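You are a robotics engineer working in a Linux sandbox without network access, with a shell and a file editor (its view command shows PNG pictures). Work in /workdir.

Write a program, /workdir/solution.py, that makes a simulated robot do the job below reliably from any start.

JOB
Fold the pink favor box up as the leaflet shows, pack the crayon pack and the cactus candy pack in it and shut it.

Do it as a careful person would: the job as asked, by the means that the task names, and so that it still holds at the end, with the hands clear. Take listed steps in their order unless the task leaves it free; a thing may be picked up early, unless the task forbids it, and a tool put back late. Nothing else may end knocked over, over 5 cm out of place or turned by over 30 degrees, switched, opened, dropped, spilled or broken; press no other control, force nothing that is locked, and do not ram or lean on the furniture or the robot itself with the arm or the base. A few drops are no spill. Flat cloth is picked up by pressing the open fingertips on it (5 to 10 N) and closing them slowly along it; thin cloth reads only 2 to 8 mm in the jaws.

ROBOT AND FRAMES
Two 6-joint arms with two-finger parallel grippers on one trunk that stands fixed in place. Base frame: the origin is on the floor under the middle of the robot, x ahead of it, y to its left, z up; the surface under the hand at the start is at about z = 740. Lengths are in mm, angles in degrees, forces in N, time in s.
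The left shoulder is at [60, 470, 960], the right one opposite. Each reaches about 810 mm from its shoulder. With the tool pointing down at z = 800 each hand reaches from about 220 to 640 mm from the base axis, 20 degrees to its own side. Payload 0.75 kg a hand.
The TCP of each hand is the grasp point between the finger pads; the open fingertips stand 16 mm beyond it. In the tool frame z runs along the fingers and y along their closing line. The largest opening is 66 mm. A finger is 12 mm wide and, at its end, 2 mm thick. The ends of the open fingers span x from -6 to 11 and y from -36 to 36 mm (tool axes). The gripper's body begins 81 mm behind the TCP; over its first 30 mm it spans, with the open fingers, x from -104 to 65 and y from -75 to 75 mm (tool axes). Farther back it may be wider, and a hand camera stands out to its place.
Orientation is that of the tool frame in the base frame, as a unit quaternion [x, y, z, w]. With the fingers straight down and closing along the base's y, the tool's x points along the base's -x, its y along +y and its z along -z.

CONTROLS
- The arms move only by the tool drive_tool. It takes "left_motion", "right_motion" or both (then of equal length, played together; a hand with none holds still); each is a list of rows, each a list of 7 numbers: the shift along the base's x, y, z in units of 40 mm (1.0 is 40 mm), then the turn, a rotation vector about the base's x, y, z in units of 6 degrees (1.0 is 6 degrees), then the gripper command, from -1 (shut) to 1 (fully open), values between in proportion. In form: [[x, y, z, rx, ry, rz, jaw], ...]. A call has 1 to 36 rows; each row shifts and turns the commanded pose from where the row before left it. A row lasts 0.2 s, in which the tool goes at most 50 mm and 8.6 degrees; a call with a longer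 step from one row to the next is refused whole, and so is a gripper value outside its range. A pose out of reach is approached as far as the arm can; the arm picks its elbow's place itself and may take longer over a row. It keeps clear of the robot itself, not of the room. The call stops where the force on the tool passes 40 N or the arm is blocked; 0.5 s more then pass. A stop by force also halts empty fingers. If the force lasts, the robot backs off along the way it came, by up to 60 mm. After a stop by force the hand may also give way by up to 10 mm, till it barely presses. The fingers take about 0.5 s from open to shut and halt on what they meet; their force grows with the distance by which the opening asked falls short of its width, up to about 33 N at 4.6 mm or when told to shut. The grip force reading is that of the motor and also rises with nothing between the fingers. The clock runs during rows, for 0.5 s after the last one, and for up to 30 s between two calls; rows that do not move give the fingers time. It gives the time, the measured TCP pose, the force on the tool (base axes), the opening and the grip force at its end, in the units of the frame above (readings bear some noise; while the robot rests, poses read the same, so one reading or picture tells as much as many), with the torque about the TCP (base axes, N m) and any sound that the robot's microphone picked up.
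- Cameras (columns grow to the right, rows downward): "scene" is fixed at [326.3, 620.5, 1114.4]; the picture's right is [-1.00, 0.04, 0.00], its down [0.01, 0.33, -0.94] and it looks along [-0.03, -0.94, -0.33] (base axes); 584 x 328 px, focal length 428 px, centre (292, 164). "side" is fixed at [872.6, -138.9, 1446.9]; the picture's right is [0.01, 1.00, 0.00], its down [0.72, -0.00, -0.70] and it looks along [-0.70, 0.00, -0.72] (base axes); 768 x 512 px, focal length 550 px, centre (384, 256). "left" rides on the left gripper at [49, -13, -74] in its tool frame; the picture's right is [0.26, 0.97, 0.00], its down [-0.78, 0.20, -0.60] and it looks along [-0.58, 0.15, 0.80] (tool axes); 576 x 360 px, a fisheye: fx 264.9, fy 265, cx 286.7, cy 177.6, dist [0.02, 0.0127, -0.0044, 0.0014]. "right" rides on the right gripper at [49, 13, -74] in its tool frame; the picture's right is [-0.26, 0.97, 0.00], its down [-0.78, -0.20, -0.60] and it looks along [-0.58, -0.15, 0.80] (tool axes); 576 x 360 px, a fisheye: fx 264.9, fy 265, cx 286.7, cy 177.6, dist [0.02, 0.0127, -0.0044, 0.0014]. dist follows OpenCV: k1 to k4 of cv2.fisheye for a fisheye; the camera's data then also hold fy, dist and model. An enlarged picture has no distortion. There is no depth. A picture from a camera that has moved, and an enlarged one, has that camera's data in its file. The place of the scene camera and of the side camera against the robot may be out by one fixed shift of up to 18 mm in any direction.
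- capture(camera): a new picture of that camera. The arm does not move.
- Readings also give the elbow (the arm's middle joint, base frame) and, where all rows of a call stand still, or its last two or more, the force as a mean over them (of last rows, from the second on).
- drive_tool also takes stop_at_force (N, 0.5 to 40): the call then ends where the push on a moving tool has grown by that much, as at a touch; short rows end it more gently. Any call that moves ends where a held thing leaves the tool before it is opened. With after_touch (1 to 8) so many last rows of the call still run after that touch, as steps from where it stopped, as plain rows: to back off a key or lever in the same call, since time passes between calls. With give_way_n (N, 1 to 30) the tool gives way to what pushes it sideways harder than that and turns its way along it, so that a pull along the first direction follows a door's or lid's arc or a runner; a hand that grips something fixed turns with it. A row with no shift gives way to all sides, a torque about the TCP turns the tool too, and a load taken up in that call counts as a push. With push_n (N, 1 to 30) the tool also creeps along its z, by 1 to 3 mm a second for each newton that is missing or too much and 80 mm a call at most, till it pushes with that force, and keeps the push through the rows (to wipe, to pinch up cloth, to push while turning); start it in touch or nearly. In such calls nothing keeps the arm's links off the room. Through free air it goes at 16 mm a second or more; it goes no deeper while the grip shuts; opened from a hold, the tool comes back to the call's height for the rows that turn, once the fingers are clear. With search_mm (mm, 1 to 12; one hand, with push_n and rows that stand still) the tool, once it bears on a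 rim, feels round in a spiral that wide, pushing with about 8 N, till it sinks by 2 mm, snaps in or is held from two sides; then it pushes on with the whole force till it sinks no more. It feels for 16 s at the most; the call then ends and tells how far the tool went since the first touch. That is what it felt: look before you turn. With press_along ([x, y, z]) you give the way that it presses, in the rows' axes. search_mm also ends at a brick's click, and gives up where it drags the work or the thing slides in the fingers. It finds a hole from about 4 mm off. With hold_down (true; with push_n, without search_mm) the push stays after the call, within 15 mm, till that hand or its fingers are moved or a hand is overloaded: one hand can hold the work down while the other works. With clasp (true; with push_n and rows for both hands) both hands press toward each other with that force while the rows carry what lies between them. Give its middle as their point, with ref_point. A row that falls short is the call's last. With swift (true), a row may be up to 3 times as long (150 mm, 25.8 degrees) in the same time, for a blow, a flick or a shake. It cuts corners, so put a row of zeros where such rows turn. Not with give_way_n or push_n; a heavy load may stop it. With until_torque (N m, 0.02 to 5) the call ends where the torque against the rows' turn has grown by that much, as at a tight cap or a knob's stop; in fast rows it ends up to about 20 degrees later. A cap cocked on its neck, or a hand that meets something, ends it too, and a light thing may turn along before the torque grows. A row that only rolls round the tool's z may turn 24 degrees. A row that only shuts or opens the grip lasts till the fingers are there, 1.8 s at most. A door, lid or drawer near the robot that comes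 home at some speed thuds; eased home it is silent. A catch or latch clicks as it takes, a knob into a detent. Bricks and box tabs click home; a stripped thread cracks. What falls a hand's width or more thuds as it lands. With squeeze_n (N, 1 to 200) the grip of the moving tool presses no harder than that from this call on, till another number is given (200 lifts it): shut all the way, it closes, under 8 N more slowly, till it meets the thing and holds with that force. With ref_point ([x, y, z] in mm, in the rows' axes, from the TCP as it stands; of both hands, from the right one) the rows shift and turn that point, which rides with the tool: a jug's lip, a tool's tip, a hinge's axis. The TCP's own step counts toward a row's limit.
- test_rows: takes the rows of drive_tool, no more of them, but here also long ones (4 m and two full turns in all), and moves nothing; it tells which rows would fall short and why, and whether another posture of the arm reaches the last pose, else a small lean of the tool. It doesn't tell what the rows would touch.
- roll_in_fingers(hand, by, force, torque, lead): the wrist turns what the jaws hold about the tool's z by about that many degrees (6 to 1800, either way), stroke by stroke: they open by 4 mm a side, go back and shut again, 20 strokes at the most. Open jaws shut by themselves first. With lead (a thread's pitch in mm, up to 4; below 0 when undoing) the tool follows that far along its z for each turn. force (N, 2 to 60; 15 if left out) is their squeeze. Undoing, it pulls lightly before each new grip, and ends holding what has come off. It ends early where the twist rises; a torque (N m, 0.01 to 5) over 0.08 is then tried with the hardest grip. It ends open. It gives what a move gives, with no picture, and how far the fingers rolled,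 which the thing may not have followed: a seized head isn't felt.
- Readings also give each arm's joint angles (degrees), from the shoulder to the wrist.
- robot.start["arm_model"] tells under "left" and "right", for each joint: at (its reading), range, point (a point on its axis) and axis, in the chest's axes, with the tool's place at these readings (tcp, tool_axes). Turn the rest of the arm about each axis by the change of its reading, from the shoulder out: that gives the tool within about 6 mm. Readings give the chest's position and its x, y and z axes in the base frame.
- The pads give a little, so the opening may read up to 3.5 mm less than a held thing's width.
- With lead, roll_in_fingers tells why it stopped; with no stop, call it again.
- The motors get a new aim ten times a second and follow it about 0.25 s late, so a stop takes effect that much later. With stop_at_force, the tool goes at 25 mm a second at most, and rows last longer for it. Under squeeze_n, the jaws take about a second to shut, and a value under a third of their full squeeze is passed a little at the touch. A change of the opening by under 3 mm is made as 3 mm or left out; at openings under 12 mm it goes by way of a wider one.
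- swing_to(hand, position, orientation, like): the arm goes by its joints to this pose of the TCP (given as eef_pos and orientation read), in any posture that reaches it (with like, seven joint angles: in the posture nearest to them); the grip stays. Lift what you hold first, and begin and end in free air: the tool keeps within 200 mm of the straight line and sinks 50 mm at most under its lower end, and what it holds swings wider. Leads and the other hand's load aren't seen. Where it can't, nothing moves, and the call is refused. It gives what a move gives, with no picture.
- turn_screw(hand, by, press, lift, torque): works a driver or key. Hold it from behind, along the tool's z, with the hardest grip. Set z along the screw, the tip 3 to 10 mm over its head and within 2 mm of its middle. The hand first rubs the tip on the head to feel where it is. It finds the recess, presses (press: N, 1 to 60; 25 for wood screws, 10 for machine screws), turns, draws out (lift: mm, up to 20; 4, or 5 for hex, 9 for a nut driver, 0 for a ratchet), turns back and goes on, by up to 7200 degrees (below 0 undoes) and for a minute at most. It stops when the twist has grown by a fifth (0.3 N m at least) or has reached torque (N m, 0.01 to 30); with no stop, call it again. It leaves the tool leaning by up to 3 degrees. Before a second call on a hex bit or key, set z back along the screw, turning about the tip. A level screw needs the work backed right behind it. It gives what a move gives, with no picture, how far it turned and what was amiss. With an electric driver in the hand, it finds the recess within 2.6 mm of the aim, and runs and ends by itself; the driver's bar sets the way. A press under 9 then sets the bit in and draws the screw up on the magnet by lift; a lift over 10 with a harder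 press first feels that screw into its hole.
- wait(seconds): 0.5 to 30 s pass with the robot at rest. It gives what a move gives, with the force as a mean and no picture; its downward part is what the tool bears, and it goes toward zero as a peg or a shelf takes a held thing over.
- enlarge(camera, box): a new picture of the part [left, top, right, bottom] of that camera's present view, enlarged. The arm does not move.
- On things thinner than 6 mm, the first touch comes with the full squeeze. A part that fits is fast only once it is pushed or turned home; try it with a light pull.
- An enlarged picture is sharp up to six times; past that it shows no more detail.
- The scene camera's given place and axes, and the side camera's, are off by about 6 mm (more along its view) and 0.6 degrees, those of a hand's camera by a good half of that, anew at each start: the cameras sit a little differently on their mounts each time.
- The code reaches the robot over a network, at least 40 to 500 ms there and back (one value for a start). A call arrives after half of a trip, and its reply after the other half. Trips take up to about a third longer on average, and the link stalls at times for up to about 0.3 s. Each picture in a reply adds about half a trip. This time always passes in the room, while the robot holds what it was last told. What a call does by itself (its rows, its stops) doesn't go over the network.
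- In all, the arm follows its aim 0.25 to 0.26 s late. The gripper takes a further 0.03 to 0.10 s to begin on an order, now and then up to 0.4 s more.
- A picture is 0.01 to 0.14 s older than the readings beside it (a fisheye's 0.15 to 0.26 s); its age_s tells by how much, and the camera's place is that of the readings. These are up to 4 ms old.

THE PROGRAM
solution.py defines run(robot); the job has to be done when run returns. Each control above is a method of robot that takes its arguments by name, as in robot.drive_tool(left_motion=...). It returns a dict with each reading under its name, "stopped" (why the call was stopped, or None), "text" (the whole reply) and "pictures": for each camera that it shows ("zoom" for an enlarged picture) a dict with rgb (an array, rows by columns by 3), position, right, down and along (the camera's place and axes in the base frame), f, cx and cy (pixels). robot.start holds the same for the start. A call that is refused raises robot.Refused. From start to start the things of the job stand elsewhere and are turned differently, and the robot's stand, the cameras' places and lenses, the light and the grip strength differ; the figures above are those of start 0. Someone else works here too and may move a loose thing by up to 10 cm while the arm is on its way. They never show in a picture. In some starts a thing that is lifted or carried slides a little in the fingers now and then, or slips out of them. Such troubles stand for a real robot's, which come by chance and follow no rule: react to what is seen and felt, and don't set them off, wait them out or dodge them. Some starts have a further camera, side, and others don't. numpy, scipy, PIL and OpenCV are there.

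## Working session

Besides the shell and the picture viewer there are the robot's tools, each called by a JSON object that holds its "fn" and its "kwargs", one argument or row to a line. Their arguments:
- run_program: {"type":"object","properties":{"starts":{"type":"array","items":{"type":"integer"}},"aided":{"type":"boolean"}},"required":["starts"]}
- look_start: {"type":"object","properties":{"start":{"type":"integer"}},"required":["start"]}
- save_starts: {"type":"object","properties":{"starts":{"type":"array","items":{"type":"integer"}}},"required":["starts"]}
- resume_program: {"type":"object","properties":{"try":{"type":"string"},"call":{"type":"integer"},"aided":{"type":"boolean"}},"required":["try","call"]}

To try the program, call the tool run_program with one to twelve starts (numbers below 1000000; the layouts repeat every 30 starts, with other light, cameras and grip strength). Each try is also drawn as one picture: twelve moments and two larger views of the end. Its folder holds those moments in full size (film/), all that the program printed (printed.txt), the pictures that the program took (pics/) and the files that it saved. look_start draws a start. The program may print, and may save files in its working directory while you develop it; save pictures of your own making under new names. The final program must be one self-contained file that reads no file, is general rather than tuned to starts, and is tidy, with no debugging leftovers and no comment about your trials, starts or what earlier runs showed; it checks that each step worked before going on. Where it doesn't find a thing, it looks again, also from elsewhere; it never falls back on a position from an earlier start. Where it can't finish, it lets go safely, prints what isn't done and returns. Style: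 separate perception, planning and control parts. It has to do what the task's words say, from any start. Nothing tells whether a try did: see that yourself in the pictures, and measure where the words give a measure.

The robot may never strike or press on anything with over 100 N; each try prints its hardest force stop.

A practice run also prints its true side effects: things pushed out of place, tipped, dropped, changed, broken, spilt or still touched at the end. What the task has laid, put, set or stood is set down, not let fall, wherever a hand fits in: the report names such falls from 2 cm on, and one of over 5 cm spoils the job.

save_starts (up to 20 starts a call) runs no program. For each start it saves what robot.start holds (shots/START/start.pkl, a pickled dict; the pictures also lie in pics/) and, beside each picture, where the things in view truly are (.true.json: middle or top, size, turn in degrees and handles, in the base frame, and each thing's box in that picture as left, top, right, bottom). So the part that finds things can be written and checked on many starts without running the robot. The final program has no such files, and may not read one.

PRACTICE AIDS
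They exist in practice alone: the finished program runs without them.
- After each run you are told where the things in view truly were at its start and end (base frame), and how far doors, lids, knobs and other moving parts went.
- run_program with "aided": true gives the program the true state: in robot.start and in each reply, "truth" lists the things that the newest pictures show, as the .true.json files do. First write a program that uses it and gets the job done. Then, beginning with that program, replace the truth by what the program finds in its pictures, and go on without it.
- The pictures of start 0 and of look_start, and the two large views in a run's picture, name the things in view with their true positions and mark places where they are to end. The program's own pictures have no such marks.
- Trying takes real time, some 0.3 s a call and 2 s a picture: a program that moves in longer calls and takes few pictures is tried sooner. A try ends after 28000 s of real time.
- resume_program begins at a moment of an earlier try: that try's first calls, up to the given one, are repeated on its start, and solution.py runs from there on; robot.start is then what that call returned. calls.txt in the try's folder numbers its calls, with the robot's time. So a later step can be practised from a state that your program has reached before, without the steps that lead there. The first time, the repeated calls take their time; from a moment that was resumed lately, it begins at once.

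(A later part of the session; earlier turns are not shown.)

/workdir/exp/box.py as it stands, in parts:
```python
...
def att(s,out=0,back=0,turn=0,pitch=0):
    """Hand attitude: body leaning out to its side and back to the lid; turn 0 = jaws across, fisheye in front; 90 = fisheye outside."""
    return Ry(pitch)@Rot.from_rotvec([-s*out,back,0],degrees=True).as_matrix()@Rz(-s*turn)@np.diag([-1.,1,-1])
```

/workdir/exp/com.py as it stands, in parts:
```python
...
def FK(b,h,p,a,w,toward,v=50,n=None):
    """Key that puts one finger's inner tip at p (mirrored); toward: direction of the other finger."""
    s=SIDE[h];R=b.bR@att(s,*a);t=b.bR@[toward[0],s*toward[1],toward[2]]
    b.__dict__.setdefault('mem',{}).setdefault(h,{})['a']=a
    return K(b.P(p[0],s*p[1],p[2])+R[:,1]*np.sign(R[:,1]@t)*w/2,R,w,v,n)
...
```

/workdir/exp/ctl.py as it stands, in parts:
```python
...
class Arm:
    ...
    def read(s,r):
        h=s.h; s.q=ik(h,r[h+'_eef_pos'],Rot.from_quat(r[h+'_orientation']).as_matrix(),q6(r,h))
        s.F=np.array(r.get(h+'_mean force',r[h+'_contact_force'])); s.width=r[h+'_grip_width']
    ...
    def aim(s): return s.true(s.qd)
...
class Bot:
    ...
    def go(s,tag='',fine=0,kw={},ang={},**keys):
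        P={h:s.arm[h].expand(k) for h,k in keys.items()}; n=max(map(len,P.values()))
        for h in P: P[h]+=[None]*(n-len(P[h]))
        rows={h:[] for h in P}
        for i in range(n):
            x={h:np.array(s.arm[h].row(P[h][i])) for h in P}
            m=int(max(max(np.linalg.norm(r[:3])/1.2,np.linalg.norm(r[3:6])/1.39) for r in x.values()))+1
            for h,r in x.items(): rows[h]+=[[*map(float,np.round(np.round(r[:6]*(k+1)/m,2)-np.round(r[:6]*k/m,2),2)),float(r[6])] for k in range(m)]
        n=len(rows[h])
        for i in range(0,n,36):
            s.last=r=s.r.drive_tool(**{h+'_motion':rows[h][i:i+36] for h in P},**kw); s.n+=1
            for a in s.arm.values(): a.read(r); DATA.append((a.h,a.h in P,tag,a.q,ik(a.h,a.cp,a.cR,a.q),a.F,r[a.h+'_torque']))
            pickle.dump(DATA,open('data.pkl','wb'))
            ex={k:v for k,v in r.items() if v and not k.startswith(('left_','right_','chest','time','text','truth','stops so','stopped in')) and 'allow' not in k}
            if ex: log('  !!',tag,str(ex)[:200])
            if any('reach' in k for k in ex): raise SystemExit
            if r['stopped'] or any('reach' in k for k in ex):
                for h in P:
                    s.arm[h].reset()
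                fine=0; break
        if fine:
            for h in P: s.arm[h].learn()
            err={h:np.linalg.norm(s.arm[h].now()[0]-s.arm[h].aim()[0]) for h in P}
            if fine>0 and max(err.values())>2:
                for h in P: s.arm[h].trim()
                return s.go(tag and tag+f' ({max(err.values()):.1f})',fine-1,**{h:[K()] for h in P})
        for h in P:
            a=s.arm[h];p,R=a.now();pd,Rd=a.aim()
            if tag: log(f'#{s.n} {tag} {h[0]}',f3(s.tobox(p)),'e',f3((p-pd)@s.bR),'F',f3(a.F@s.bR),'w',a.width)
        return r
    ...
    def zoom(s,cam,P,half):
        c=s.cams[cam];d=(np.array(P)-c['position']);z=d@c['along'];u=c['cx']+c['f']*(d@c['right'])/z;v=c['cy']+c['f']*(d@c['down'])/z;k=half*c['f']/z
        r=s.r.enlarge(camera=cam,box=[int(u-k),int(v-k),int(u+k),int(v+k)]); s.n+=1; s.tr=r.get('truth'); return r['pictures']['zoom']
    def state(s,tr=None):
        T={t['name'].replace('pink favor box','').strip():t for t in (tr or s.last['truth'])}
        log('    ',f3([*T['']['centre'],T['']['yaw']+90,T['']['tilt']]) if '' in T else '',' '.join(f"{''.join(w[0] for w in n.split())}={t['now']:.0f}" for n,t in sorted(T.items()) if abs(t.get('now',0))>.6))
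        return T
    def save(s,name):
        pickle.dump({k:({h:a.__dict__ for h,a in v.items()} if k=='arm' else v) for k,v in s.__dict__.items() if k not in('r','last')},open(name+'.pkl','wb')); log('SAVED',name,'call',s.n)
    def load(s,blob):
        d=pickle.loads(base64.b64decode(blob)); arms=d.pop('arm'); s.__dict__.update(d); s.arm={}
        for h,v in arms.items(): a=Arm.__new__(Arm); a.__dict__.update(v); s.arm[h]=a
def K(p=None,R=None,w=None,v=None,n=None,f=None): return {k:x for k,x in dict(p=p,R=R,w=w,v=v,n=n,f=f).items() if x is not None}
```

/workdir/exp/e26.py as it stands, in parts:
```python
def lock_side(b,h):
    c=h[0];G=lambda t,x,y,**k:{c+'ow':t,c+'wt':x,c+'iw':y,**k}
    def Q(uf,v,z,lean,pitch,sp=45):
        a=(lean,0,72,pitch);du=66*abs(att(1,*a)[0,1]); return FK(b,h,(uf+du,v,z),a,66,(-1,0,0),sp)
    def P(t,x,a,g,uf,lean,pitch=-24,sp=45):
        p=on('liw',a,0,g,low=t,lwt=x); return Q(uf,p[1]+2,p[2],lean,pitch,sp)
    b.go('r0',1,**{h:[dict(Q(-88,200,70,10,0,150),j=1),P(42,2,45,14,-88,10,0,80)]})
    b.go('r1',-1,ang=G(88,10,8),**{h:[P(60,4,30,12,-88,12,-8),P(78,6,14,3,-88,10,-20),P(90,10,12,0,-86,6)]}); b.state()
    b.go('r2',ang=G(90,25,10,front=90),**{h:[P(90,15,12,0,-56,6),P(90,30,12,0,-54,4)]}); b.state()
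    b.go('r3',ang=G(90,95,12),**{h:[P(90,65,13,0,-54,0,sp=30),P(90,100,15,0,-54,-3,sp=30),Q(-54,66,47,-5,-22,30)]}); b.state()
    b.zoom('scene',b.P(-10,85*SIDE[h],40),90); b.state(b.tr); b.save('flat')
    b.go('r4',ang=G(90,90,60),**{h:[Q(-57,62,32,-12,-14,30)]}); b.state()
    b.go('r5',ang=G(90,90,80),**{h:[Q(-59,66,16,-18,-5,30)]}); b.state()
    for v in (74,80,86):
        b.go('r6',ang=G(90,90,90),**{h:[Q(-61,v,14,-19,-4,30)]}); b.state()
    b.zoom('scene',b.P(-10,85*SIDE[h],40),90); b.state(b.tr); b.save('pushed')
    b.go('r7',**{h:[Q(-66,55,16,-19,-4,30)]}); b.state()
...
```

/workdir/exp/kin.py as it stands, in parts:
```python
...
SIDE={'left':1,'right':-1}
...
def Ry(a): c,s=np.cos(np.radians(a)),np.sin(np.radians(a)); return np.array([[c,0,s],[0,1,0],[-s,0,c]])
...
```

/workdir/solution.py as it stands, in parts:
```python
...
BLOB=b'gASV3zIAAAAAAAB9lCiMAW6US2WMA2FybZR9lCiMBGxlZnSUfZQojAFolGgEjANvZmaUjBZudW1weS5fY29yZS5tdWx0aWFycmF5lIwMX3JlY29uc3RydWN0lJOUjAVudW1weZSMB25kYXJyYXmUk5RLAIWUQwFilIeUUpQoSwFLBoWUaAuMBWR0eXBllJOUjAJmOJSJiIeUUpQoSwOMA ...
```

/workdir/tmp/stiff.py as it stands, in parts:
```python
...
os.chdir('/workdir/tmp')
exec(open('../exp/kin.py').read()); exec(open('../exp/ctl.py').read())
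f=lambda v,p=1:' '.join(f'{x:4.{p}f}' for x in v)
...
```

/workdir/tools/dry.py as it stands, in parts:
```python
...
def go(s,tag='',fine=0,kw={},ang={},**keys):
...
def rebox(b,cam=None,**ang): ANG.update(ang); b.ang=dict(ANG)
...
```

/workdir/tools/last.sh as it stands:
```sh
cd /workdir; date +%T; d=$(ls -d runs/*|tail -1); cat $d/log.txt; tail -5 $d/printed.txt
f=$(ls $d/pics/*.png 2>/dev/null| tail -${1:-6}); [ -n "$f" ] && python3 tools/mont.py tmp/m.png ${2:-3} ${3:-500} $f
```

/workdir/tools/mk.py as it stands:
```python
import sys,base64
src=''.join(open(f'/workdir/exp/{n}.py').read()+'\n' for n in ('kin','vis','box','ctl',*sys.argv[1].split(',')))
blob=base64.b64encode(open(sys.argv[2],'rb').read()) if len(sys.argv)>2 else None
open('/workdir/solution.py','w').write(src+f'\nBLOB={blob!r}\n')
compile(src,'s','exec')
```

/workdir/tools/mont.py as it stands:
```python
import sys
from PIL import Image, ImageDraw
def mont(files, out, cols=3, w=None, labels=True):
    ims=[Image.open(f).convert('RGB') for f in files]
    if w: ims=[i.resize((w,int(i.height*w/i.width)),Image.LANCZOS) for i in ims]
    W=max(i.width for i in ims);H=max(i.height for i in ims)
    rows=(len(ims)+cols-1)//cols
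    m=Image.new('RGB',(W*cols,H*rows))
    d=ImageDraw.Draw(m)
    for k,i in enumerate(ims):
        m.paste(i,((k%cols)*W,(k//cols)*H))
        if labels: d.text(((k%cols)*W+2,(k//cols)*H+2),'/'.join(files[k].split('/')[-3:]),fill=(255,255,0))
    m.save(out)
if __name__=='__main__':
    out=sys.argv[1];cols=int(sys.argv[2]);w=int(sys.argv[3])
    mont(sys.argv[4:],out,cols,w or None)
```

{"fn": "resume_program", "kwargs": {
  "try": "038_start19",
  "call": 101,
  "aided": true
}}

```text
start 19: the program ran to its end; ended at 276 s after 14 calls; force stops 3, the hardest at 40 N; side effects: favor box back is still touched; favor box right back ear is still touched; favor box left inner is still touched; favor box front is still touched; picture: runs/042_start19/film.png
truly, at the start (base frame, mm): pink favor box middle [346.0, -62.0, 741.0], turned -110.0 degrees; crayon pack middle [344.0, 274.0, 749.0], turned 87.0 degrees; pink favor box inside top [349.0, -63.0, 743.0], turned -110.0 degrees; cactus candy pack middle [588.0, -273.0, 750.0], turned 172.0 degrees; pink favor box left inner wall middle [408.0, 104.0, 741.0], turned to 0.0 degrees (shut 90.0, open 0.0); pink favor box left wall top middle [397.0, 76.0, 741.0], turned to 0.0 degrees (shut 90.0, open 0.0); pink favor box left outer wall middle [386.0, 47.0, 741.0], turned to -0.0 degrees (shut 90.0, open 0.0); pink favor box left front ear middle [307.0, 70.0, 741.0], turned to -0.0 degrees (shut 90.0, open 0.0); pink favor box left back ear middle [462.0, 12.0, 741.0], turned to 0.0 degrees (shut 90.0, open 0.0); pink favor box right outer wall middle [305.0, -170.0, 741.0], turned to -0.0 degrees (shut 90.0, open 0.0); pink favor box right wall top middle [294.0, -199.0, 741.0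], turned to 0.0 degrees (shut 90.0, open 0.0); pink favor box right back ear middle [385.0, -194.0, 741.0], turned to 0.0 degrees (shut 90.0, open 0.0); pink favor box right inner wall middle [284.0, -228.0, 741.0], turned to 0.0 degrees (shut 90.0, open 0.0); pink favor box right front ear middle [230.0, -136.0, 741.0], turned to -0.0 degrees (shut 90.0, open 0.0); pink favor box back wall middle [425.0, -91.0, 741.0], turned to -0.0 degrees (shut 90.0, open 0.0); pink favor box front wall middle [267.0, -32.0, 741.0], turned to 0.0 degrees (shut 90.0, open 0.0)
truly, at the end (base frame, mm): pink favor box middle [384.0, -21.0, 741.0], turned -90.0 degrees; crayon pack middle [344.0, 274.0, 749.0], turned 87.0 degrees; pink favor box inside top [388.0, -21.0, 743.0], turned -90.0 degrees; cactus candy pack middle [588.0, -273.0, 750.0], turned 172.0 degrees; pink favor box right back ear middle [437.0, -81.0, 768.0], turned to 172.0 degrees (shut 90.0, open 0.0); pink favor box left inner wall middle [384.0, 34.0, 793.0], turned to 44.8 degrees (shut 90.0, open 0.0); pink favor box left front ear middle [344.0, 59.0, 773.0], turned to 100.3 degrees (shut 90.0, open 0.0); pink favor box left wall top middle [384.0, 63.0, 798.0], turned to 58.1 degrees (shut 90.0, open 0.0); pink favor box left outer wall middle [384.0, 67.0, 769.0], turned to 91.0 degrees (shut 90.0, open 0.0); pink favor box right lid wing middle [435.0, -117.0, 853.0], turned to 11.2 degrees (shut 90.0, open 0.0); pink favor box front wall middle [320.0, -21.0, 768.0], turned to 74.5 degrees (shut 90.0, open 0.0); pink favor box right outer wall middle [384.0, -137.0, 742.0], turned to 0.2 degrees (shut 90.0, open 0.0); pink favor box left back ear middle [415.0, 58.0, 767.0], turned to 103.9 degrees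 (shut 90.0, open 0.0); pink favor box back wall middle [440.0, -21.0, 769.0], turned to 91.4 degrees (shut 90.0, open 0.0); pink favor box right front ear middle [345.0, -105.0, 773.0], turned to 92.6 degrees (shut 90.0, open 0.0); pink favor box right wall top middle [384.0, -168.0, 742.0], turned to 0.7 degrees (shut 90.0, open 0.0)
truly, parts that move: pink favor box left inner wall turns from 90 (shut) to 0 (open) degrees: 0 at the start, 0 to 44.8 on the way, 44.8 at the end; pink favor box left wall top turns from 90 (shut) to 0 (open) degrees: 0 at the start, 0 to 58.1 on the way, 58.1 at the end; pink favor box left outer wall turns from 90 (shut) to 0 (open) degrees: -0 at the start, -0 to 91 on the way, 91 at the end; pink favor box left front ear turns from 90 (shut) to 0 (open) degrees: -0 at the start, -0 to 100.4 on the way, 100.3 at the end; pink favor box left back ear turns from 90 (shut) to 0 (open) degrees: 0 at the start, 0 to 103.9 on the way, 103.9 at the end; pink favor box right outer wall turns from 90 (shut) to 0 (open) degrees: -0 at the start, -0 to 0.6 on the way, 0.2 at the end; pink favor box right wall top turns from 90 (shut) to 0 (open) degrees: 0 at the start, 0 to 0.7 on the way, 0.7 at the end; pink favor box right back ear turns from 90 (shut) to 0 (open) degrees: 0 at the start, 0 to 172 on the way, 172 at the end
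```

```bash
sh /workdir/tools/last.sh 3 3 560
```

```text
17:03:57
     371,-6,741,-1,0 bw=92 liw=1 llw=-1 low=42 lwt=1 l=-1 rbe=172 rfe=93 rlw=11 rwt=1
#103 r0 (3.9) l -57,169,65 e -1,0,0 F -5,7,2 w 64.7
#104 r1 l -55,81,65 e 2,3,2 F -3,10,3 w 64.7
     370,-7,741,0,0 bw=92 fw=75 lfe=92 liw=8 low=83 lwt=8 l=-1 rbe=172 rfe=93 rlw=11 rwt=1
#105 r2 l -29,75,64 e -4,3,3 F -12,20,10 w 65.0
     371,-7,741,0,0 bw=92 lbe=90 lfe=92 liw=7 llw=-6 low=88 lwt=7 rbe=172 rfe=93 rlw=11 rwt=1
  !! r3 {'stopped': 'stopped in row 6 (left hand): the force on the tool passed its limit at 40 N (the readings are from after the stop); the commanded pose is now the measured one'}
#106 r3 l -23,61,65 e 0,0,0 F 3,-8,5 w 64.4
     378,-15,741,1,0 bw=92 fw=92 lbe=90 lfe=92 liw=10 low=90 lwt=12 rbe=172 rfe=93 rlw=11 rwt=1
     378,-15,741,1,0 bw=92 fw=92 lbe=90 lfe=92 liw=10 low=90 lwt=12 rbe=172 rfe=93 rlw=11 rwt=1
SAVED flat call 107
  !! r4 {'stopped': 'stopped in row 9 (left hand): the force on the tool passed its limit at 40 N (the readings are from after the stop); the commanded pose is now the measured one'}
#108 r4 l -16,51,61 e 0,0,0 F 4,-8,7 w 64.7
     383,-20,741,1,0 bw=92 fw=92 lbe=90 lfe=92 liw=12 llw=-4 low=90 lwt=28 rbe=172 rfe=93 rlw=11
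  !! r5 {'stopped': 'stopped in row 11 (left hand): the force on the tool passed its limit at 40 N (the readings are from after the stop); the commanded pose is now the measured one'}
#109 r5 l -13,51,58 e 0,0,0 F 3,-6,6 w 65.0
     383,-20,741,1,0 bw=92 fw=92 lbe=90 lfe=92 liw=10 llw=-3 low=90 lwt=43 rbe=172 rfe=93 rlw=11
#110 r6 l -15,51,56 e 15,-13,48 F -1,4,34 w 63.8
     383,-20,742,1,0 bw=92 fw=91 lbe=90 lfe=92 liw=9 llw=-2 low=90 lwt=47 rbe=172 rfe=93 rlw=11
#111 r6 l -19,51,56 e 11,-19,48 F 4,-8,23 w 64.7
     383,-21,742,1,0 bw=92 fw=86 lbe=90 lfe=92 liw=9 low=90 lwt=47 rbe=172 rfe=93 rlw=11 rwt=1
#112 r6 l -24,52,56 e 6,-24,47 F 3,-17,22 w 65.2
     383,-20,742,0,0 bw=92 fw=80 lbe=90 lfe=92 liw=9 low=90 lwt=48 rbe=172 rfe=93 rlw=11 rwt=1
     383,-20,742,0,0 bw=92 fw=80 lbe=90 lfe=92 liw=9 low=90 lwt=48 rbe=172 rfe=93 rlw=11 rwt=1
SAVED pushed call 113
#114 r7 l -20,42,44 e 15,-3,33 F -8,22,22 w 65.8
     384,-21,741,0,0 bw=91 fw=74 lbe=104 lfe=100 liw=45 low=91 lwt=58 rbe=172 rfe=93 rlw=11 rwt=1
     384,-21,741,0,0 bw=91 fw=74 lbe=104 lfe=100 liw=45 low=91 lwt=58 rbe=172 rfe=93 rlw=11 rwt=1
SAVED left call 115
```

View /workdir/tmp/m.png

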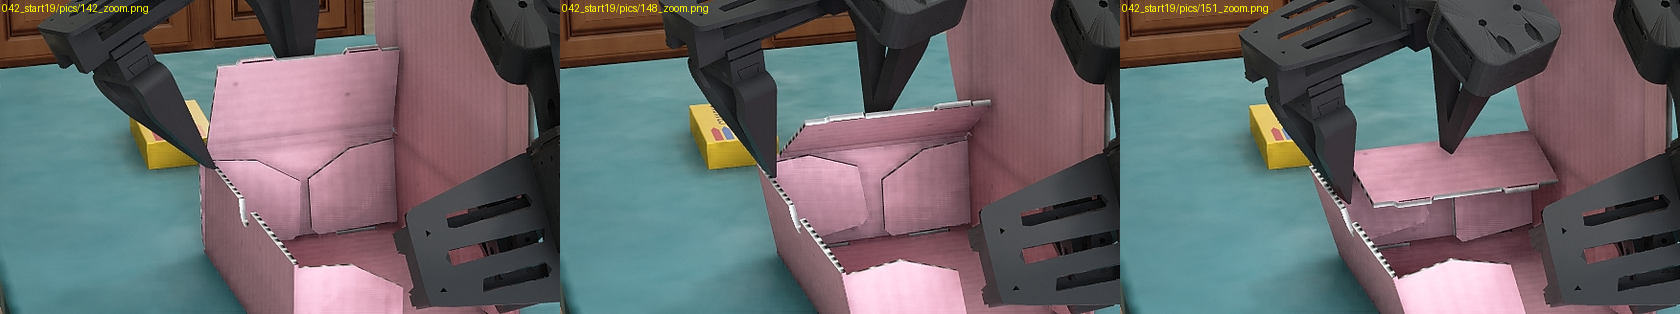

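```bash
cd /workdir
python3 - <<'E'
s=open('exp/e26.py').read()
s=s.replace("(uf+du,v,z),a","(uf+du,v-4,z-3),a")
s=s.replace("P(90,10,12,0,-86,6)]","P(90,10,14,0,-88,8),P(90,30,14,0,-88,6),P(90,58,15,0,-88,3)]")
s=s.replace("[P(90,15,12,0,-56,6),P(90,30,12,0,-54,4)]}); b.state()","[P(90,62,15,0,-58,2)]}); b.state(); b.zoom('scene',b.P(-10,85*SIDE[h],40),90); b.state(b.tr); b.save('up')")
s=s.replace("[P(90,65,13,0,-54,0,sp=30),P(90,100,15,0,-54,-3,sp=30),Q(-54,66,47,-5,-22,30)]","[P(90,100,15,0,-58,-3,-20,sp=30),Q(-58,66,47,-5,-16,30)]")
s=s.replace("Q(-57,62,32,-12,-14,30)","Q(-60,62,32,-12,-8,30)").replace("Q(-59,66,16,-18,-5,30)","Q(-62,66,18,-18,-5,30)").replace("Q(-61,v,14","Q(-63,v,16")
s=s.replace("G(88,10,8)","G(90,50,8)").replace("G(90,25,10,front=90)","G(90,55,10,front=90)")
open('exp/e26.py','w').write(s)
s=open('exp/ctl.py').read()
s=s.replace("if any('reach' in k for k in ex): raise SystemExit","if any('reach' in k for k in ex) or 'force' in str(r['stopped']) and not kw: s.state(); s.zoom('scene',s.P(0,0,50),150); raise SystemExit")
open('exp/ctl.py','w').write(s)
E
python3 tools/mk.py com,e26 runs/038_start19/side.pkl; python3 tools/dry.py | sed 's/ r\.fing[^ ]*//g'
```

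```text
r0 l:46,19,115,13,39,-39 l.fing/liw=-1
r1 l:67,30,100,-30,41,13 l.fing/liw=-1
r2 l:64,33,95,-29,42,8
r3 l:63,40,83,-18,55,-2
r4 l:61,48,68,-12,69,-9
r5 l:61,54,60,-11,78,-10
r6 l:61,54,61,-11,78,-11
r6 l:61,53,63,-11,77,-11 l.fing/liw=-1 l.fing/lwt=-1
r6 l:60,52,65,-11,76,-11 l.fing/lwt=-1 l.fing/low=-1 l.fing/liw=-1 l.fing/lbe=-1
r7 l:62,58,53,-11,82,-11 l.fing/liw=-1 l.fing/lwt=-1 l.fing/lbe=-1 l.fing/low=-0
```

{"fn": "resume_program", "kwargs": {
  "try": "038_start19",
  "call": 101,
  "aided": true
}}

```text
start 19: the program ran to its end; ended at 273 s after 15 calls; force stops 0; side effects: favor box front is still touched; favor box back is still touched; favor box right back ear is still touched; favor box left inner is still touched; picture: runs/043_start19/film.png
truly, at the start (base frame, mm): pink favor box middle [346.0, -62.0, 741.0], turned -110.0 degrees; crayon pack middle [344.0, 274.0, 749.0], turned 87.0 degrees; pink favor box inside top [349.0, -63.0, 743.0], turned -110.0 degrees; cactus candy pack middle [588.0, -273.0, 750.0], turned 172.0 degrees; pink favor box left inner wall middle [408.0, 104.0, 741.0], turned to 0.0 degrees (shut 90.0, open 0.0); pink favor box left wall top middle [397.0, 76.0, 741.0], turned to 0.0 degrees (shut 90.0, open 0.0); pink favor box left outer wall middle [386.0, 47.0, 741.0], turned to -0.0 degrees (shut 90.0, open 0.0); pink favor box left front ear middle [307.0, 70.0, 741.0], turned to -0.0 degrees (shut 90.0, open 0.0); pink favor box left back ear middle [462.0, 12.0, 741.0], turned to 0.0 degrees (shut 90.0, open 0.0); pink favor box right outer wall middle [305.0, -170.0, 741.0], turned to -0.0 degrees (shut 90.0, open 0.0); pink favor box right wall top middle [294.0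, -199.0, 741.0], turned to 0.0 degrees (shut 90.0, open 0.0); pink favor box right back ear middle [385.0, -194.0, 741.0], turned to 0.0 degrees (shut 90.0, open 0.0); pink favor box right inner wall middle [284.0, -228.0, 741.0], turned to 0.0 degrees (shut 90.0, open 0.0); pink favor box right front ear middle [230.0, -136.0, 741.0], turned to -0.0 degrees (shut 90.0, open 0.0); pink favor box back wall middle [425.0, -91.0, 741.0], turned to -0.0 degrees (shut 90.0, open 0.0); pink favor box front wall middle [267.0, -32.0, 741.0], turned to 0.0 degrees (shut 90.0, open 0.0)
truly, at the end (base frame, mm): pink favor box middle [371.0, -4.0, 741.0], turned -91.0 degrees; crayon pack middle [344.0, 274.0, 749.0], turned 87.0 degrees; pink favor box inside top [375.0, -4.0, 743.0], turned -91.0 degrees; cactus candy pack middle [588.0, -273.0, 750.0], turned 172.0 degrees; pink favor box right back ear middle [421.0, -65.0, 768.0], turned to 172.0 degrees (shut 90.0, open 0.0); pink favor box front wall middle [310.0, -2.0, 768.0], turned to 81.9 degrees (shut 90.0, open 0.0); pink favor box left inner wall middle [372.0, 65.0, 778.0], turned to 85.5 degrees (shut 90.0, open 0.0); pink favor box left front ear middle [337.0, 82.0, 771.0], turned to 89.2 degrees (shut 90.0, open 0.0); pink favor box left outer wall middle [373.0, 86.0, 769.0], turned to 87.4 degrees (shut 90.0, open 0.0); pink favor box left wall top middle [372.0, 84.0, 798.0], turned to 60.3 degrees (shut 90.0, open 0.0); pink favor box right lid wing middle [419.0, -102.0, 853.0], turned to 11.2 degrees (shut 90.0, open 0.0); pink favor box right outer wall middle [368.0, -120.0, 742.0], turned to 0.9 degrees (shut 90.0, open 0.0); pink favor box back wall middle [426.0, -5.0, 769.0], turned to 91.6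 degrees (shut 90.0, open 0.0); pink favor box left back ear middle [403.0, 81.0, 767.0], turned to 89.4 degrees (shut 90.0, open 0.0); pink favor box right front ear middle [333.0, -87.0, 771.0], turned to 92.6 degrees (shut 90.0, open 0.0); pink favor box right wall top middle [367.0, -151.0, 742.0], turned to 0.7 degrees (shut 90.0, open 0.0)
truly, parts that move: pink favor box left inner wall turns from 90 (shut) to 0 (open) degrees: 0 at the start, 0 to 108.4 on the way, 85.5 at the end; pink favor box left wall top turns from 90 (shut) to 0 (open) degrees: 0 at the start, 0 to 71.8 on the way, 60.3 at the end; pink favor box left outer wall turns from 90 (shut) to 0 (open) degrees: -0 at the start, -0 to 90.5 on the way, 87.4 at the end; pink favor box left front ear turns from 90 (shut) to 0 (open) degrees: -0 at the start, -0 to 92.1 on the way, 89.2 at the end; pink favor box left back ear turns from 90 (shut) to 0 (open) degrees: 0 at the start, 0 to 92 on the way, 89.4 at the end; pink favor box right outer wall turns from 90 (shut) to 0 (open) degrees: -0 at the start, -0 to 1.4 on the way, 0.9 at the end; pink favor box right wall top turns from 90 (shut) to 0 (open) degrees: 0 at the start, 0 to 0.7 on the way, 0.7 at the end; pink favor box right back ear turns from 90 (shut) to 0 (open) degrees: 0 at the start, 0 to 172 on the way, 172 at the end
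```

```bash
sh /workdir/tools/last.sh 3 3 560
```

```text
17:10:13
     371,-6,741,-1,0 bw=92 liw=1 llw=-1 low=42 lwt=1 l=-1 rbe=172 rfe=93 rlw=11 rwt=1
#103 r0 (4.1) l -57,165,62 e -1,-1,0 F -5,7,3 w 64.7
#104 r1 l -56,64,58 e 3,6,4 F -4,15,6 w 65.0
     370,-7,741,0,0 bw=92 fw=75 lfe=92 liw=13 low=90 lwt=27 l=-3 rbe=172 rfe=93 rlw=11 rwt=1
#105 r2 l -35,54,53 e -5,-3,1 F -9,11,4 w 64.7
     371,-6,741,-1,0 bw=92 fw=87 lbe=92 lfe=92 liw=11 low=90 lwt=52 rbe=172 rfe=93 rlw=11 rwt=1
     371,-6,741,-1,0 bw=92 fw=87 lbe=92 lfe=92 liw=11 low=90 lwt=52 rbe=172 rfe=93 rlw=11 rwt=1
SAVED up call 106
#107 r3 l -31,49,44 e -2,-3,9 F -8,9,11 w 64.7
     371,-6,741,-1,0 bw=92 fw=91 lbe=90 lfe=92 liw=31 low=90 lwt=67 rbe=172 rfe=93 rlw=11 rwt=1
     371,-6,741,-1,0 bw=92 fw=91 lbe=90 lfe=92 liw=31 low=90 lwt=67 rbe=172 rfe=93 rlw=11 rwt=1
SAVED flat call 108
#109 r4 l -31,44,30 e -1,-4,8 F -8,10,7 w 65.0
     371,-6,741,-1,0 bw=92 fw=91 lbe=90 lfe=92 liw=64 low=90 lwt=68 rbe=172 rfe=93 rlw=11 rwt=1
#110 r5 l -34,50,13 e -3,-3,4 F -8,12,3 w 64.7
     371,-6,741,-1,0 bw=92 fw=84 lbe=90 lfe=92 liw=88 low=90 lwt=71 rbe=172 rfe=93 rlw=11 rwt=1
#111 r6 l -37,59,10 e -5,-1,2 F 8,-17,-5 w 64.4
     371,-6,741,-1,0 bw=92 fw=82 lbe=90 lfe=90 liw=102 low=89 lwt=72 rbe=172 rfe=93 rlw=11 row=1 rwt=1
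#112 r6 l -37,60,10 e -5,-6,2 F 8,-22,-6 w 64.4
     371,-6,741,-1,0 bw=92 fw=82 lbe=90 lfe=90 liw=103 low=90 lwt=71 rbe=172 rfe=93 rlw=11 row=1 rwt=1
#113 r6 l -38,64,11 e -6,-8,3 F 6,-20,-5 w 64.4
     370,-4,741,-1,0 bw=92 fw=82 lbe=90 lfe=90 liw=108 low=90 lwt=70 rbe=172 rfe=93 rlw=11 row=1 rwt=1
     370,-4,741,-1,0 bw=92 fw=82 lbe=90 lfe=90 liw=108 low=90 lwt=70 rbe=172 rfe=93 rlw=11 row=1 rwt=1
SAVED pushed call 114
#115 r7 l -36,42,10 e -1,0,3 F -8,15,3 w 64.7
     371,-4,741,-1,0 bw=92 fw=82 lbe=89 lfe=89 liw=86 low=87 lwt=60 rbe=172 rfe=93 rlw=11 row=1 rwt=1
     371,-4,741,-1,0 bw=92 fw=82 lbe=89 lfe=89 liw=86 low=87 lwt=60 rbe=172 rfe=93 rlw=11 row=1 rwt=1
SAVED left call 116
```

```bash
cd /workdir
cat > exp/e27.py <<'E'
def run(robot):
    b=Bot(robot); b.load(BLOB); rebox(b,back=92,front=90,rlw=13,low=90,lwt=50,lbe=90,rfe=90,lfe=90,rbe=172); h='left'
    def Q(uf,v,z,lean,pitch,sp=30):
        a=(lean,0,72,pitch);du=66*abs(att(1,*a)[0,1]); return FK(b,h,(uf+du,v-4,z-3),a,66,(-1,0,0),sp)
    p,R=b.arm['right'].aim()
    for d in (6,10):
        b.go('roll',right=[K(p+[d*.25,0,0],Ry(d)@R,n=2)]); b.state()
    b.go('r3',left=[Q(-60,72,57,-3,-20),Q(-61,69,49,-5,-16)]); b.state()
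    b.save('flat')
    b.go('r4',left=[Q(-62,64,32,-12,-8)]); b.state()
    b.go('r5',left=[Q(-61,66,18,-18,-5)]); b.state()
    for v in (74,82,90):
        b.go('r6',left=[Q(-60,v,16,-23,-4)]); b.state()
    b.zoom('scene',b.P(-10,85*SIDE[h],40),90); b.state(b.tr); b.save('pushed')
    b.go('r7',left=[Q(-66,55,16,-19,-4)]); b.state()
    b.zoom('scene',b.P(-10,85,40),90); b.state(b.tr); b.save('left')
E
python3 tools/mk.py com,e27 runs/043_start19/up.pkl; python3 tools/dry.py | sed 's/ r\.fing[^ ]*//g'
```

```text
roll r:30,46,102,101,50,-149 l.fing/liw=0
roll r:29,47,100,99,51,-143 l.fing/liw=0
r3 l:63,39,84,-18,54,-2 l.fing/liw=-1
r4 l:61,48,69,-12,69,-9 l.fing/liw=-1
r5 l:61,55,59,-11,78,-11 l.rail/liw=0 l.fing/liw=-1
r6 l:61,58,54,-13,85,-11 l.rail/liw=-1 l.rail/lid=5 l.fing/liw=-1
r6 l:61,56,57,-13,83,-11 l.rail/liw=-1 l.rail/lid=5
r6 l:61,55,61,-13,81,-11 l.rail/liw=-1 l.rail/lid=5 l.fing/liw=-1
r7 l:62,58,53,-11,82,-11 l.rail/liw=-1 l.fing/liw=-1 l.rail/lid=6
```

{"fn": "resume_program", "kwargs": {
  "try": "043_start19",
  "call": 106,
  "aided": true
}}

```text
start 19: the program ran to its end; ended at 277 s after 11 calls; force stops 0; side effects: favor box back is still touched; favor box right back ear is still touched; favor box left inner is still touched; picture: runs/044_start19/film.png
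truly, at the start (base frame, mm): pink favor box middle [346.0, -62.0, 741.0], turned -110.0 degrees; crayon pack middle [344.0, 274.0, 749.0], turned 87.0 degrees; pink favor box inside top [349.0, -63.0, 743.0], turned -110.0 degrees; cactus candy pack middle [588.0, -273.0, 750.0], turned 172.0 degrees; pink favor box left inner wall middle [408.0, 104.0, 741.0], turned to 0.0 degrees (shut 90.0, open 0.0); pink favor box left wall top middle [397.0, 76.0, 741.0], turned to 0.0 degrees (shut 90.0, open 0.0); pink favor box left outer wall middle [386.0, 47.0, 741.0], turned to -0.0 degrees (shut 90.0, open 0.0); pink favor box left front ear middle [307.0, 70.0, 741.0], turned to -0.0 degrees (shut 90.0, open 0.0); pink favor box left back ear middle [462.0, 12.0, 741.0], turned to 0.0 degrees (shut 90.0, open 0.0); pink favor box right outer wall middle [305.0, -170.0, 741.0], turned to -0.0 degrees (shut 90.0, open 0.0); pink favor box right wall top middle [294.0, -199.0, 741.0], turned to 0.0 degrees (shut 90.0, open 0.0); pink favor box right back ear middle [385.0, -194.0, 741.0], turned to 0.0 degrees (shut 90.0, open 0.0); pink favor box right inner wall middle [284.0, -228.0, 741.0], turned to 0.0 degrees (shut 90.0, open 0.0); pink favor box right front ear middle [230.0, -136.0, 741.0], turned to -0.0 degrees (shut 90.0, open 0.0); pink favor box back wall middle [425.0, -91.0, 741.0], turned to -0.0 degrees (shut 90.0, open 0.0); pink favor box front wall middle [267.0, -32.0, 741.0], turned to 0.0 degrees (shut 90.0, open 0.0)
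truly, at the end (base frame, mm): pink favor box middle [372.0, -1.0, 742.0], turned -92.0 degrees; crayon pack middle [344.0, 274.0, 749.0], turned 87.0 degrees; pink favor box inside top [376.0, -1.0, 743.0], turned -92.0 degrees; cactus candy pack middle [588.0, -273.0, 750.0], turned 172.0 degrees; pink favor box right back ear middle [424.0, -64.0, 768.0], turned to 172.0 degrees (shut 90.0, open 0.0); pink favor box front wall middle [313.0, 2.0, 769.0], turned to 84.6 degrees (shut 90.0, open 0.0); pink favor box left inner wall middle [374.0, 65.0, 776.0], turned to 49.6 degrees (shut 90.0, open 0.0); pink favor box left front ear middle [341.0, 86.0, 770.0], turned to 89.2 degrees (shut 90.0, open 0.0); pink favor box left outer wall middle [375.0, 88.0, 769.0], turned to 88.0 degrees (shut 90.0, open 0.0); pink favor box left wall top middle [375.0, 86.0, 797.0], turned to 90.9 degrees (shut 90.0, open 0.0); pink favor box right lid wing middle [429.0, -100.0, 853.0], turned to 9.8 degrees (shut 90.0, open 0.0); pink favor box back wall middle [430.0, -3.0, 769.0], turned to 86.2 degrees (shut 90.0, open 0.0); pink favor box right outer wall middle [367.0, -117.0, 742.0], turned to 0.9 degrees (shut 90.0, open 0.0); pink favor box left back ear middle [409.0, 83.0, 769.0], turned to 89.3 degrees (shut 90.0, open 0.0); pink favor box right front ear middle [334.0, -83.0, 770.0], turned to 92.6 degrees (shut 90.0, open 0.0); pink favor box right wall top middle [365.0, -148.0, 742.0], turned to 0.7 degrees (shut 90.0, open 0.0)
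truly, parts that move: pink favor box left inner wall turns from 90 (shut) to 0 (open) degrees: 0 at the start, 0 to 62.4 on the way, 49.6 at the end; pink favor box left wall top turns from 90 (shut) to 0 (open) degrees: 0 at the start, 0 to 99.3 on the way, 90.9 at the end; pink favor box left outer wall turns from 90 (shut) to 0 (open) degrees: -0 at the start, -0 to 90.5 on the way, 88 at the end; pink favor box left front ear turns from 90 (shut) to 0 (open) degrees: -0 at the start, -0 to 92.1 on the way, 89.2 at the end; pink favor box left back ear turns from 90 (shut) to 0 (open) degrees: 0 at the start, 0 to 92 on the way, 89.3 at the end; pink favor box right outer wall turns from 90 (shut) to 0 (open) degrees: -0 at the start, -0 to 1.5 on the way, 0.9 at the end; pink favor box right wall top turns from 90 (shut) to 0 (open) degrees: 0 at the start, 0 to 0.7 on the way, 0.7 at the end; pink favor box right back ear turns from 90 (shut) to 0 (open) degrees: 0 at the start, 0 to 172 on the way, 172 at the end
```

```bash
sh /workdir/tools/last.sh 3 3 560
```

```text
17:29:20
     371,-6,741,-1,0 bw=92 fw=87 lbe=92 lfe=92 liw=11 low=90 lwt=52 rbe=172 rfe=93 rlw=11 rwt=1
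#107 roll r 54,-62,34 e -2,-4,-3 F -10,-8,22 w 4.6
     371,-6,742,-1,0 bw=90 fw=87 lbe=92 lfe=92 liw=11 low=90 lwt=53 rbe=172 rfe=93 rlw=11 rwt=1
#108 roll r 56,-62,34 e -1,-4,-3 F -9,-7,20 w 4.6
     371,-6,742,-1,0 bw=87 fw=87 lbe=92 lfe=92 liw=11 low=90 lwt=53 rbe=172 rfe=93 rlw=11 rwt=1
#109 r3 l -34,52,42 e -3,-3,5 F -8,10,5 w 64.7
     371,-6,741,-1,0 bw=86 fw=86 lbe=90 lfe=92 liw=8 low=90 lwt=91 rbe=172 rfe=93 rlw=11 rwt=1
SAVED flat call 109
#110 r4 l -33,46,31 e -2,-4,9 F -7,10,7 w 64.7
     371,-6,741,-1,0 bw=86 fw=86 lbe=90 lfe=91 liw=26 low=90 lwt=99 rbe=172 rfe=93 rlw=11 rwt=1
#111 r5 l -33,48,13 e -3,-4,4 F -7,9,3 w 64.7
     371,-6,742,-1,0 bw=86 fw=86 lbe=90 lfe=90 liw=55 low=90 lwt=99 rbe=172 rfe=93 rlw=11 rwt=1
#112 r6 l -32,54,13 e -3,-6,6 F -9,9,5 w 64.4
     372,-6,741,-1,0 bw=86 fw=86 lbe=89 lfe=89 liw=62 low=89 lwt=98 rbe=172 rfe=93 rlw=11 row=1 rwt=1
#113 r6 l -34,58,16 e -5,-11,9 F 8,-22,-1 w 64.4
     372,-4,741,-1,0 bw=86 fw=86 lbe=89 lfe=89 liw=62 low=89 lwt=98 rbe=172 rfe=93 rlw=11 row=2 rwt=1
#114 r6 l -36,62,20 e -7,-15,13 F 7,-24,1 w 64.4
     372,-1,741,-2,0 bw=86 fw=86 lbe=89 lfe=89 liw=62 low=89 lwt=98 rbe=172 rfe=93 rlw=10 row=2 rwt=1
     372,-1,741,-2,0 bw=86 fw=86 lbe=89 lfe=89 liw=62 low=89 lwt=98 rbe=172 rfe=93 rlw=10 row=2 rwt=1
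SAVED pushed call 115
#116 r7 l -35,41,10 e -1,-0,3 F -8,16,2 w 64.7
     372,-1,742,-2,0 bw=86 fw=85 lbe=89 lfe=89 liw=50 low=88 lwt=91 rbe=172 rfe=93 rlw=10 row=1 rwt=1
     372,-1,742,-2,0 bw=86 fw=85 lbe=89 lfe=89 liw=50 low=88 lwt=91 rbe=172 rfe=93 rlw=10 row=1 rwt=1
SAVED left call 117
```

View /workdir/tmp/m.png

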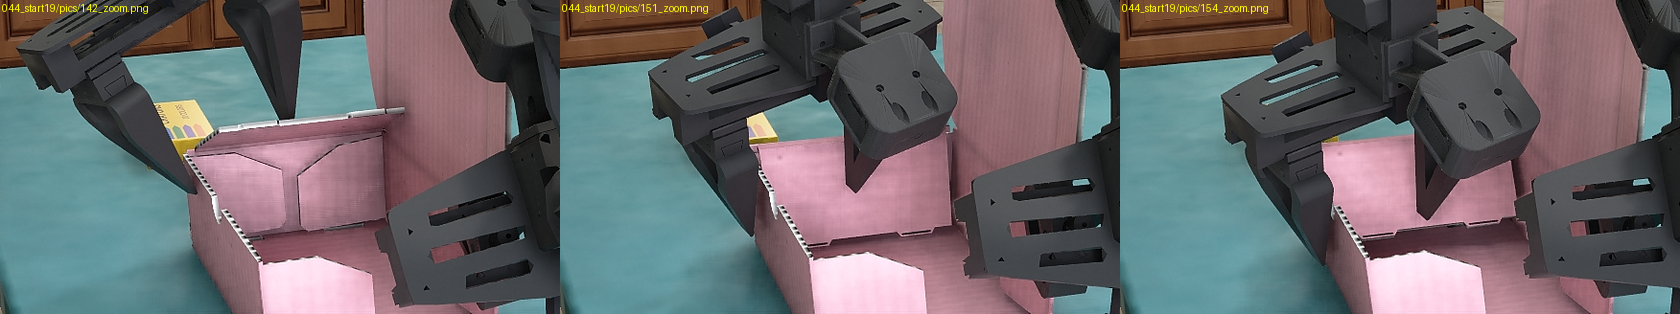

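```bash
cd /workdir
cat > exp/e28.py <<'E'
def run(robot):
    b=Bot(robot); b.load(BLOB); rebox(b,back=87,front=86,rlw=13,low=90,lwt=91,liw=8,lbe=90,rfe=90,lfe=90,rbe=172); h='left'
    def Q(u,v,z,lean,turn,pitch,w=66,sp=30):
        return FK(b,h,(u,v,z-3),(lean,0,turn,pitch),w,(-1,1,0),sp)
    b.go('r4',left=[Q(-2,60,42,-5,72,-10),Q(-12,60,42,-3,80,-6)],ang=dict(liw=25,lwt=99)); b.state()
    b.go('t1',left=[Q(-12,60,42,-3,105,-6),Q(-12,61,42,-3,130,-8)]); b.state()
    b.go('t2',left=[Q(-12,62,42,-3,155,-10),Q(-8,62,42,-3,180,-10)]); b.state(); b.save('turned')
    b.go('p1',left=[Q(-4,62,36,-3,180,-10,33),Q(0,62,20,-3,180,-10,33)],ang=dict(liw=55)); b.state()
    b.go('p2',left=[Q(0,72,18,-3,180,-10,18)],ang=dict(liw=85,lwt=80)); b.state()
    b.go('p3',left=[Q(0,84,18,-3,180,-10,0),K(n=2)],ang=dict(liw=90,lwt=90)); b.state()
    b.zoom('scene',b.P(-10,85*SIDE[h],40),90); b.state(b.tr); b.save('pinched')
    b.go('open',left=[Q(0,65,20,-3,180,-10,40)]); b.state()
    b.zoom('scene',b.P(-10,85,40),90); b.state(b.tr); b.save('left')
E
python3 tools/mk.py com,e28 runs/044_start19/flat.pkl; python3 tools/dry.py | sed 's/ r\.fing[^ ]*//g'
```

```text
r4 l:60,39,82,-6,57,-20
t1 l:58,35,90,-9,52,-70
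t2 l:55,35,89,-11,51,-122
p1 l:56,41,84,-11,51,-121
p2 l:55,41,84,-11,51,-121
p3 l:55,40,85,-11,50,-121 l.fing/low=-1 l.fing/liw=-1 l.fing/lfe=-1 l.fing/lwt=-0
open l:55,40,85,-11,51,-122 l.fing/low=-0
```

{"fn": "resume_program", "kwargs": {
  "try": "044_start19",
  "call": 109,
  "aided": true
}}

```text
start 19: the program ran to its end; ended at 281 s after 9 calls; force stops 0; side effects: favor box back is still touched; favor box right back ear is still touched; favor box left inner is still touched; picture: runs/045_start19/film.png
truly, at the start (base frame, mm): pink favor box middle [346.0, -62.0, 741.0], turned -110.0 degrees; crayon pack middle [344.0, 274.0, 749.0], turned 87.0 degrees; pink favor box inside top [349.0, -63.0, 743.0], turned -110.0 degrees; cactus candy pack middle [588.0, -273.0, 750.0], turned 172.0 degrees; pink favor box left inner wall middle [408.0, 104.0, 741.0], turned to 0.0 degrees (shut 90.0, open 0.0); pink favor box left wall top middle [397.0, 76.0, 741.0], turned to 0.0 degrees (shut 90.0, open 0.0); pink favor box left outer wall middle [386.0, 47.0, 741.0], turned to -0.0 degrees (shut 90.0, open 0.0); pink favor box left front ear middle [307.0, 70.0, 741.0], turned to -0.0 degrees (shut 90.0, open 0.0); pink favor box left back ear middle [462.0, 12.0, 741.0], turned to 0.0 degrees (shut 90.0, open 0.0); pink favor box right outer wall middle [305.0, -170.0, 741.0], turned to -0.0 degrees (shut 90.0, open 0.0); pink favor box right wall top middle [294.0, -199.0, 741.0], turned to 0.0 degrees (shut 90.0, open 0.0); pink favor box right back ear middle [385.0, -194.0, 741.0], turned to 0.0 degrees (shut 90.0, open 0.0); pink favor box right inner wall middle [284.0, -228.0, 741.0], turned to 0.0 degrees (shut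 90.0, open 0.0); pink favor box right front ear middle [230.0, -136.0, 741.0], turned to -0.0 degrees (shut 90.0, open 0.0); pink favor box back wall middle [425.0, -91.0, 741.0], turned to -0.0 degrees (shut 90.0, open 0.0); pink favor box front wall middle [267.0, -32.0, 741.0], turned to 0.0 degrees (shut 90.0, open 0.0)
truly, at the end (base frame, mm): pink favor box middle [372.0, -6.0, 742.0], turned -91.0 degrees; crayon pack middle [344.0, 274.0, 749.0], turned 87.0 degrees; pink favor box inside top [376.0, -6.0, 743.0], turned -91.0 degrees; cactus candy pack middle [588.0, -273.0, 750.0], turned 172.0 degrees; pink favor box left wall top middle [373.0, 80.0, 797.0], turned to 91.1 degrees (shut 90.0, open 0.0); pink favor box left outer wall middle [373.0, 83.0, 769.0], turned to 88.6 degrees (shut 90.0, open 0.0); pink favor box left inner wall middle [373.0, 65.0, 772.0], turned to 64.7 degrees (shut 90.0, open 0.0); pink favor box right back ear middle [426.0, -67.0, 768.0], turned to 172.0 degrees (shut 90.0, open 0.0); pink favor box left front ear middle [339.0, 79.0, 770.0], turned to 89.3 degrees (shut 90.0, open 0.0); pink favor box left back ear middle [407.0, 79.0, 769.0], turned to 89.3 degrees (shut 90.0, open 0.0); pink favor box right lid wing middle [433.0, -104.0, 853.0], turned to 11.2 degrees (shut 90.0, open 0.0); pink favor box back wall middle [430.0, -7.0, 769.0], turned to 85.9 degrees (shut 90.0, open 0.0); pink favor box right outer wall middle [371.0, -122.0, 742.0], turned to 1.0 degrees (shut 90.0, open 0.0); pink favor box right front ear middle [337.0, -90.0, 770.0], turned to 92.5 degrees (shut 90.0, open 0.0); pink favor box left lid wing middle [439.0, 90.0, 852.0], turned to -1.4 degrees (shut 90.0, open 0.0); pink favor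 box right wall top middle [370.0, -153.0, 743.0], turned to 0.7 degrees (shut 90.0, open 0.0)
truly, parts that move: pink favor box left inner wall turns from 90 (shut) to 0 (open) degrees: 0 at the start, 0 to 71.4 on the way, 64.7 at the end; pink favor box left wall top turns from 90 (shut) to 0 (open) degrees: 0 at the start, 0 to 98 on the way, 91.1 at the end; pink favor box left outer wall turns from 90 (shut) to 0 (open) degrees: -0 at the start, -0 to 90.5 on the way, 88.6 at the end; pink favor box left front ear turns from 90 (shut) to 0 (open) degrees: -0 at the start, -0 to 91.9 on the way, 89.3 at the end; pink favor box left back ear turns from 90 (shut) to 0 (open) degrees: 0 at the start, 0 to 92 on the way, 89.3 at the end; pink favor box right outer wall turns from 90 (shut) to 0 (open) degrees: -0 at the start, -0 to 1.2 on the way, 1 at the end; pink favor box right wall top turns from 90 (shut) to 0 (open) degrees: 0 at the start, 0 to 0.7 on the way, 0.7 at the end; pink favor box right back ear turns from 90 (shut) to 0 (open) degrees: 0 at the start, 0 to 172 on the way, 172 at the end
```

```bash
sh /workdir/tools/last.sh 2 2 584
```

```text
17:42:42
     371,-6,741,-1,0 bw=86 fw=86 lbe=90 lfe=92 liw=8 low=90 lwt=91 rbe=172 rfe=93 rlw=11 rwt=1
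#110 r4 l -41,53,44 e 3,-2,8 F 8,-12,1 w 65.0
     371,-6,741,-1,0 bw=86 fw=86 lbe=90 lfe=90 liw=8 low=90 lwt=98 rbe=172 rfe=93 rlw=11 rwt=1
#111 t1 l -39,79,44 e -2,-3,8 F 6,-11,0 w 64.7
     371,-6,741,-1,0 bw=86 fw=86 lbe=90 lfe=90 liw=8 low=90 lwt=98 rbe=172 rfe=93 rlw=11 rwt=1
#112 t2 l -12,92,46 e -4,-3,6 F -8,7,4 w 65.0
     372,-6,741,-1,0 bw=86 lbe=89 lfe=89 liw=12 llw=-1 low=89 lwt=98 rbe=172 rfe=93 rlw=11 rwt=1
SAVED turned call 112
#113 p1 l -2,75,23 e -1,-4,5 F -5,3,6 w 33.1
     372,-6,741,-1,0 bw=86 fw=86 lbe=89 lfe=90 liw=45 llw=-1 low=88 lwt=98 rbe=172 rfe=92 rlw=11
#114 p2 l -0,78,21 e -0,-3,6 F 5,-10,9 w 20.3
     372,-6,741,-1,0 bw=86 fw=86 lbe=90 lfe=90 liw=61 llw=-1 low=90 lwt=98 rbe=172 rfe=92 rlw=11 row=1
#115 p3 l -0,79,22 e -0,-5,7 F 8,-13,-3 w 18.3
     372,-6,741,-1,0 bw=86 lbe=89 lfe=89 liw=71 llw=-1 low=89 lwt=92 rbe=172 rfe=92 rlw=11 row=1 rwt=1
     372,-6,741,-1,0 bw=86 lbe=89 lfe=89 liw=71 llw=-1 low=89 lwt=91 rbe=172 rfe=92 rlw=11 row=1 rwt=1
SAVED pinched call 116
#117 open l -2,84,21 e -1,-1,3 F 5,-9,-5 w 38.3
     372,-6,742,-1,0 bw=86 lbe=89 lfe=89 liw=65 llw=-1 low=89 lwt=91 rbe=172 rfe=92 rlw=11 row=1 rwt=1
     372,-6,742,-1,0 bw=86 lbe=89 lfe=89 liw=65 llw=-1 low=89 lwt=91 rbe=172 rfe=92 rlw=11 row=1 rwt=1
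SAVED left call 118
```

```bash
cd /workdir
cat > exp/e29.py <<'E'
def run(robot):
    b=Bot(robot); b.load(BLOB); rebox(b,back=87,front=86,rlw=13,low=90,lwt=98,liw=12,lbe=90,rfe=90,lfe=90,rbe=172); h='left'
    def Q(u,v,z,lean,turn,pitch,w=66,sp=30):
        return FK(b,h,(u,v,z-3),(lean,0,turn,pitch),w,(-1,1,0),sp)
    b.go('p1',left=[Q(-4,62,36,-5,180,-10,33),Q(0,62,8,-7,180,-10,33)],ang=dict(liw=55)); b.state()
    b.go('p2',left=[Q(0,72,9,-7,180,-10,18)],ang=dict(liw=85,lwt=80)); b.state()
    b.go('p3',left=[Q(0,84,11,-7,180,-10,0),K(n=2)],ang=dict(liw=90,lwt=90)); b.state()
    b.zoom('scene',b.P(-10,85*SIDE[h],25),70); b.state(b.tr); b.save('pinched')
    b.go('p4',left=[Q(0,84,11,7,180,-10,0),K(n=2)],ang=dict(liw=90,lwt=90)); b.state()
    b.go('open',left=[Q(0,60,20,0,180,-10,45)]); b.state()
    b.zoom('scene',b.P(-10,85,25),70); b.state(b.tr); b.save('left')
E
python3 tools/mk.py com,e29 runs/045_start19/turned.pkl; python3 tools/dry.py | sed 's/ r\.fing[^ ]*//g'
```

```text
p1 l:57,44,80,-13,56,-119
p2 l:56,44,80,-13,55,-119 l.fing/low=0
p3 l:56,43,81,-13,55,-120 l.fing/low=-1 l.fing/lfe=-1 l.fing/liw=-1 l.fing/lbe=-1
p4 l:53,37,94,-4,36,-129 l.fing/lfe=-1 l.fing/low=-1 l.fing/liw=-1 l.fing/lbe=-1
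open l:55,39,88,-9,47,-123
```

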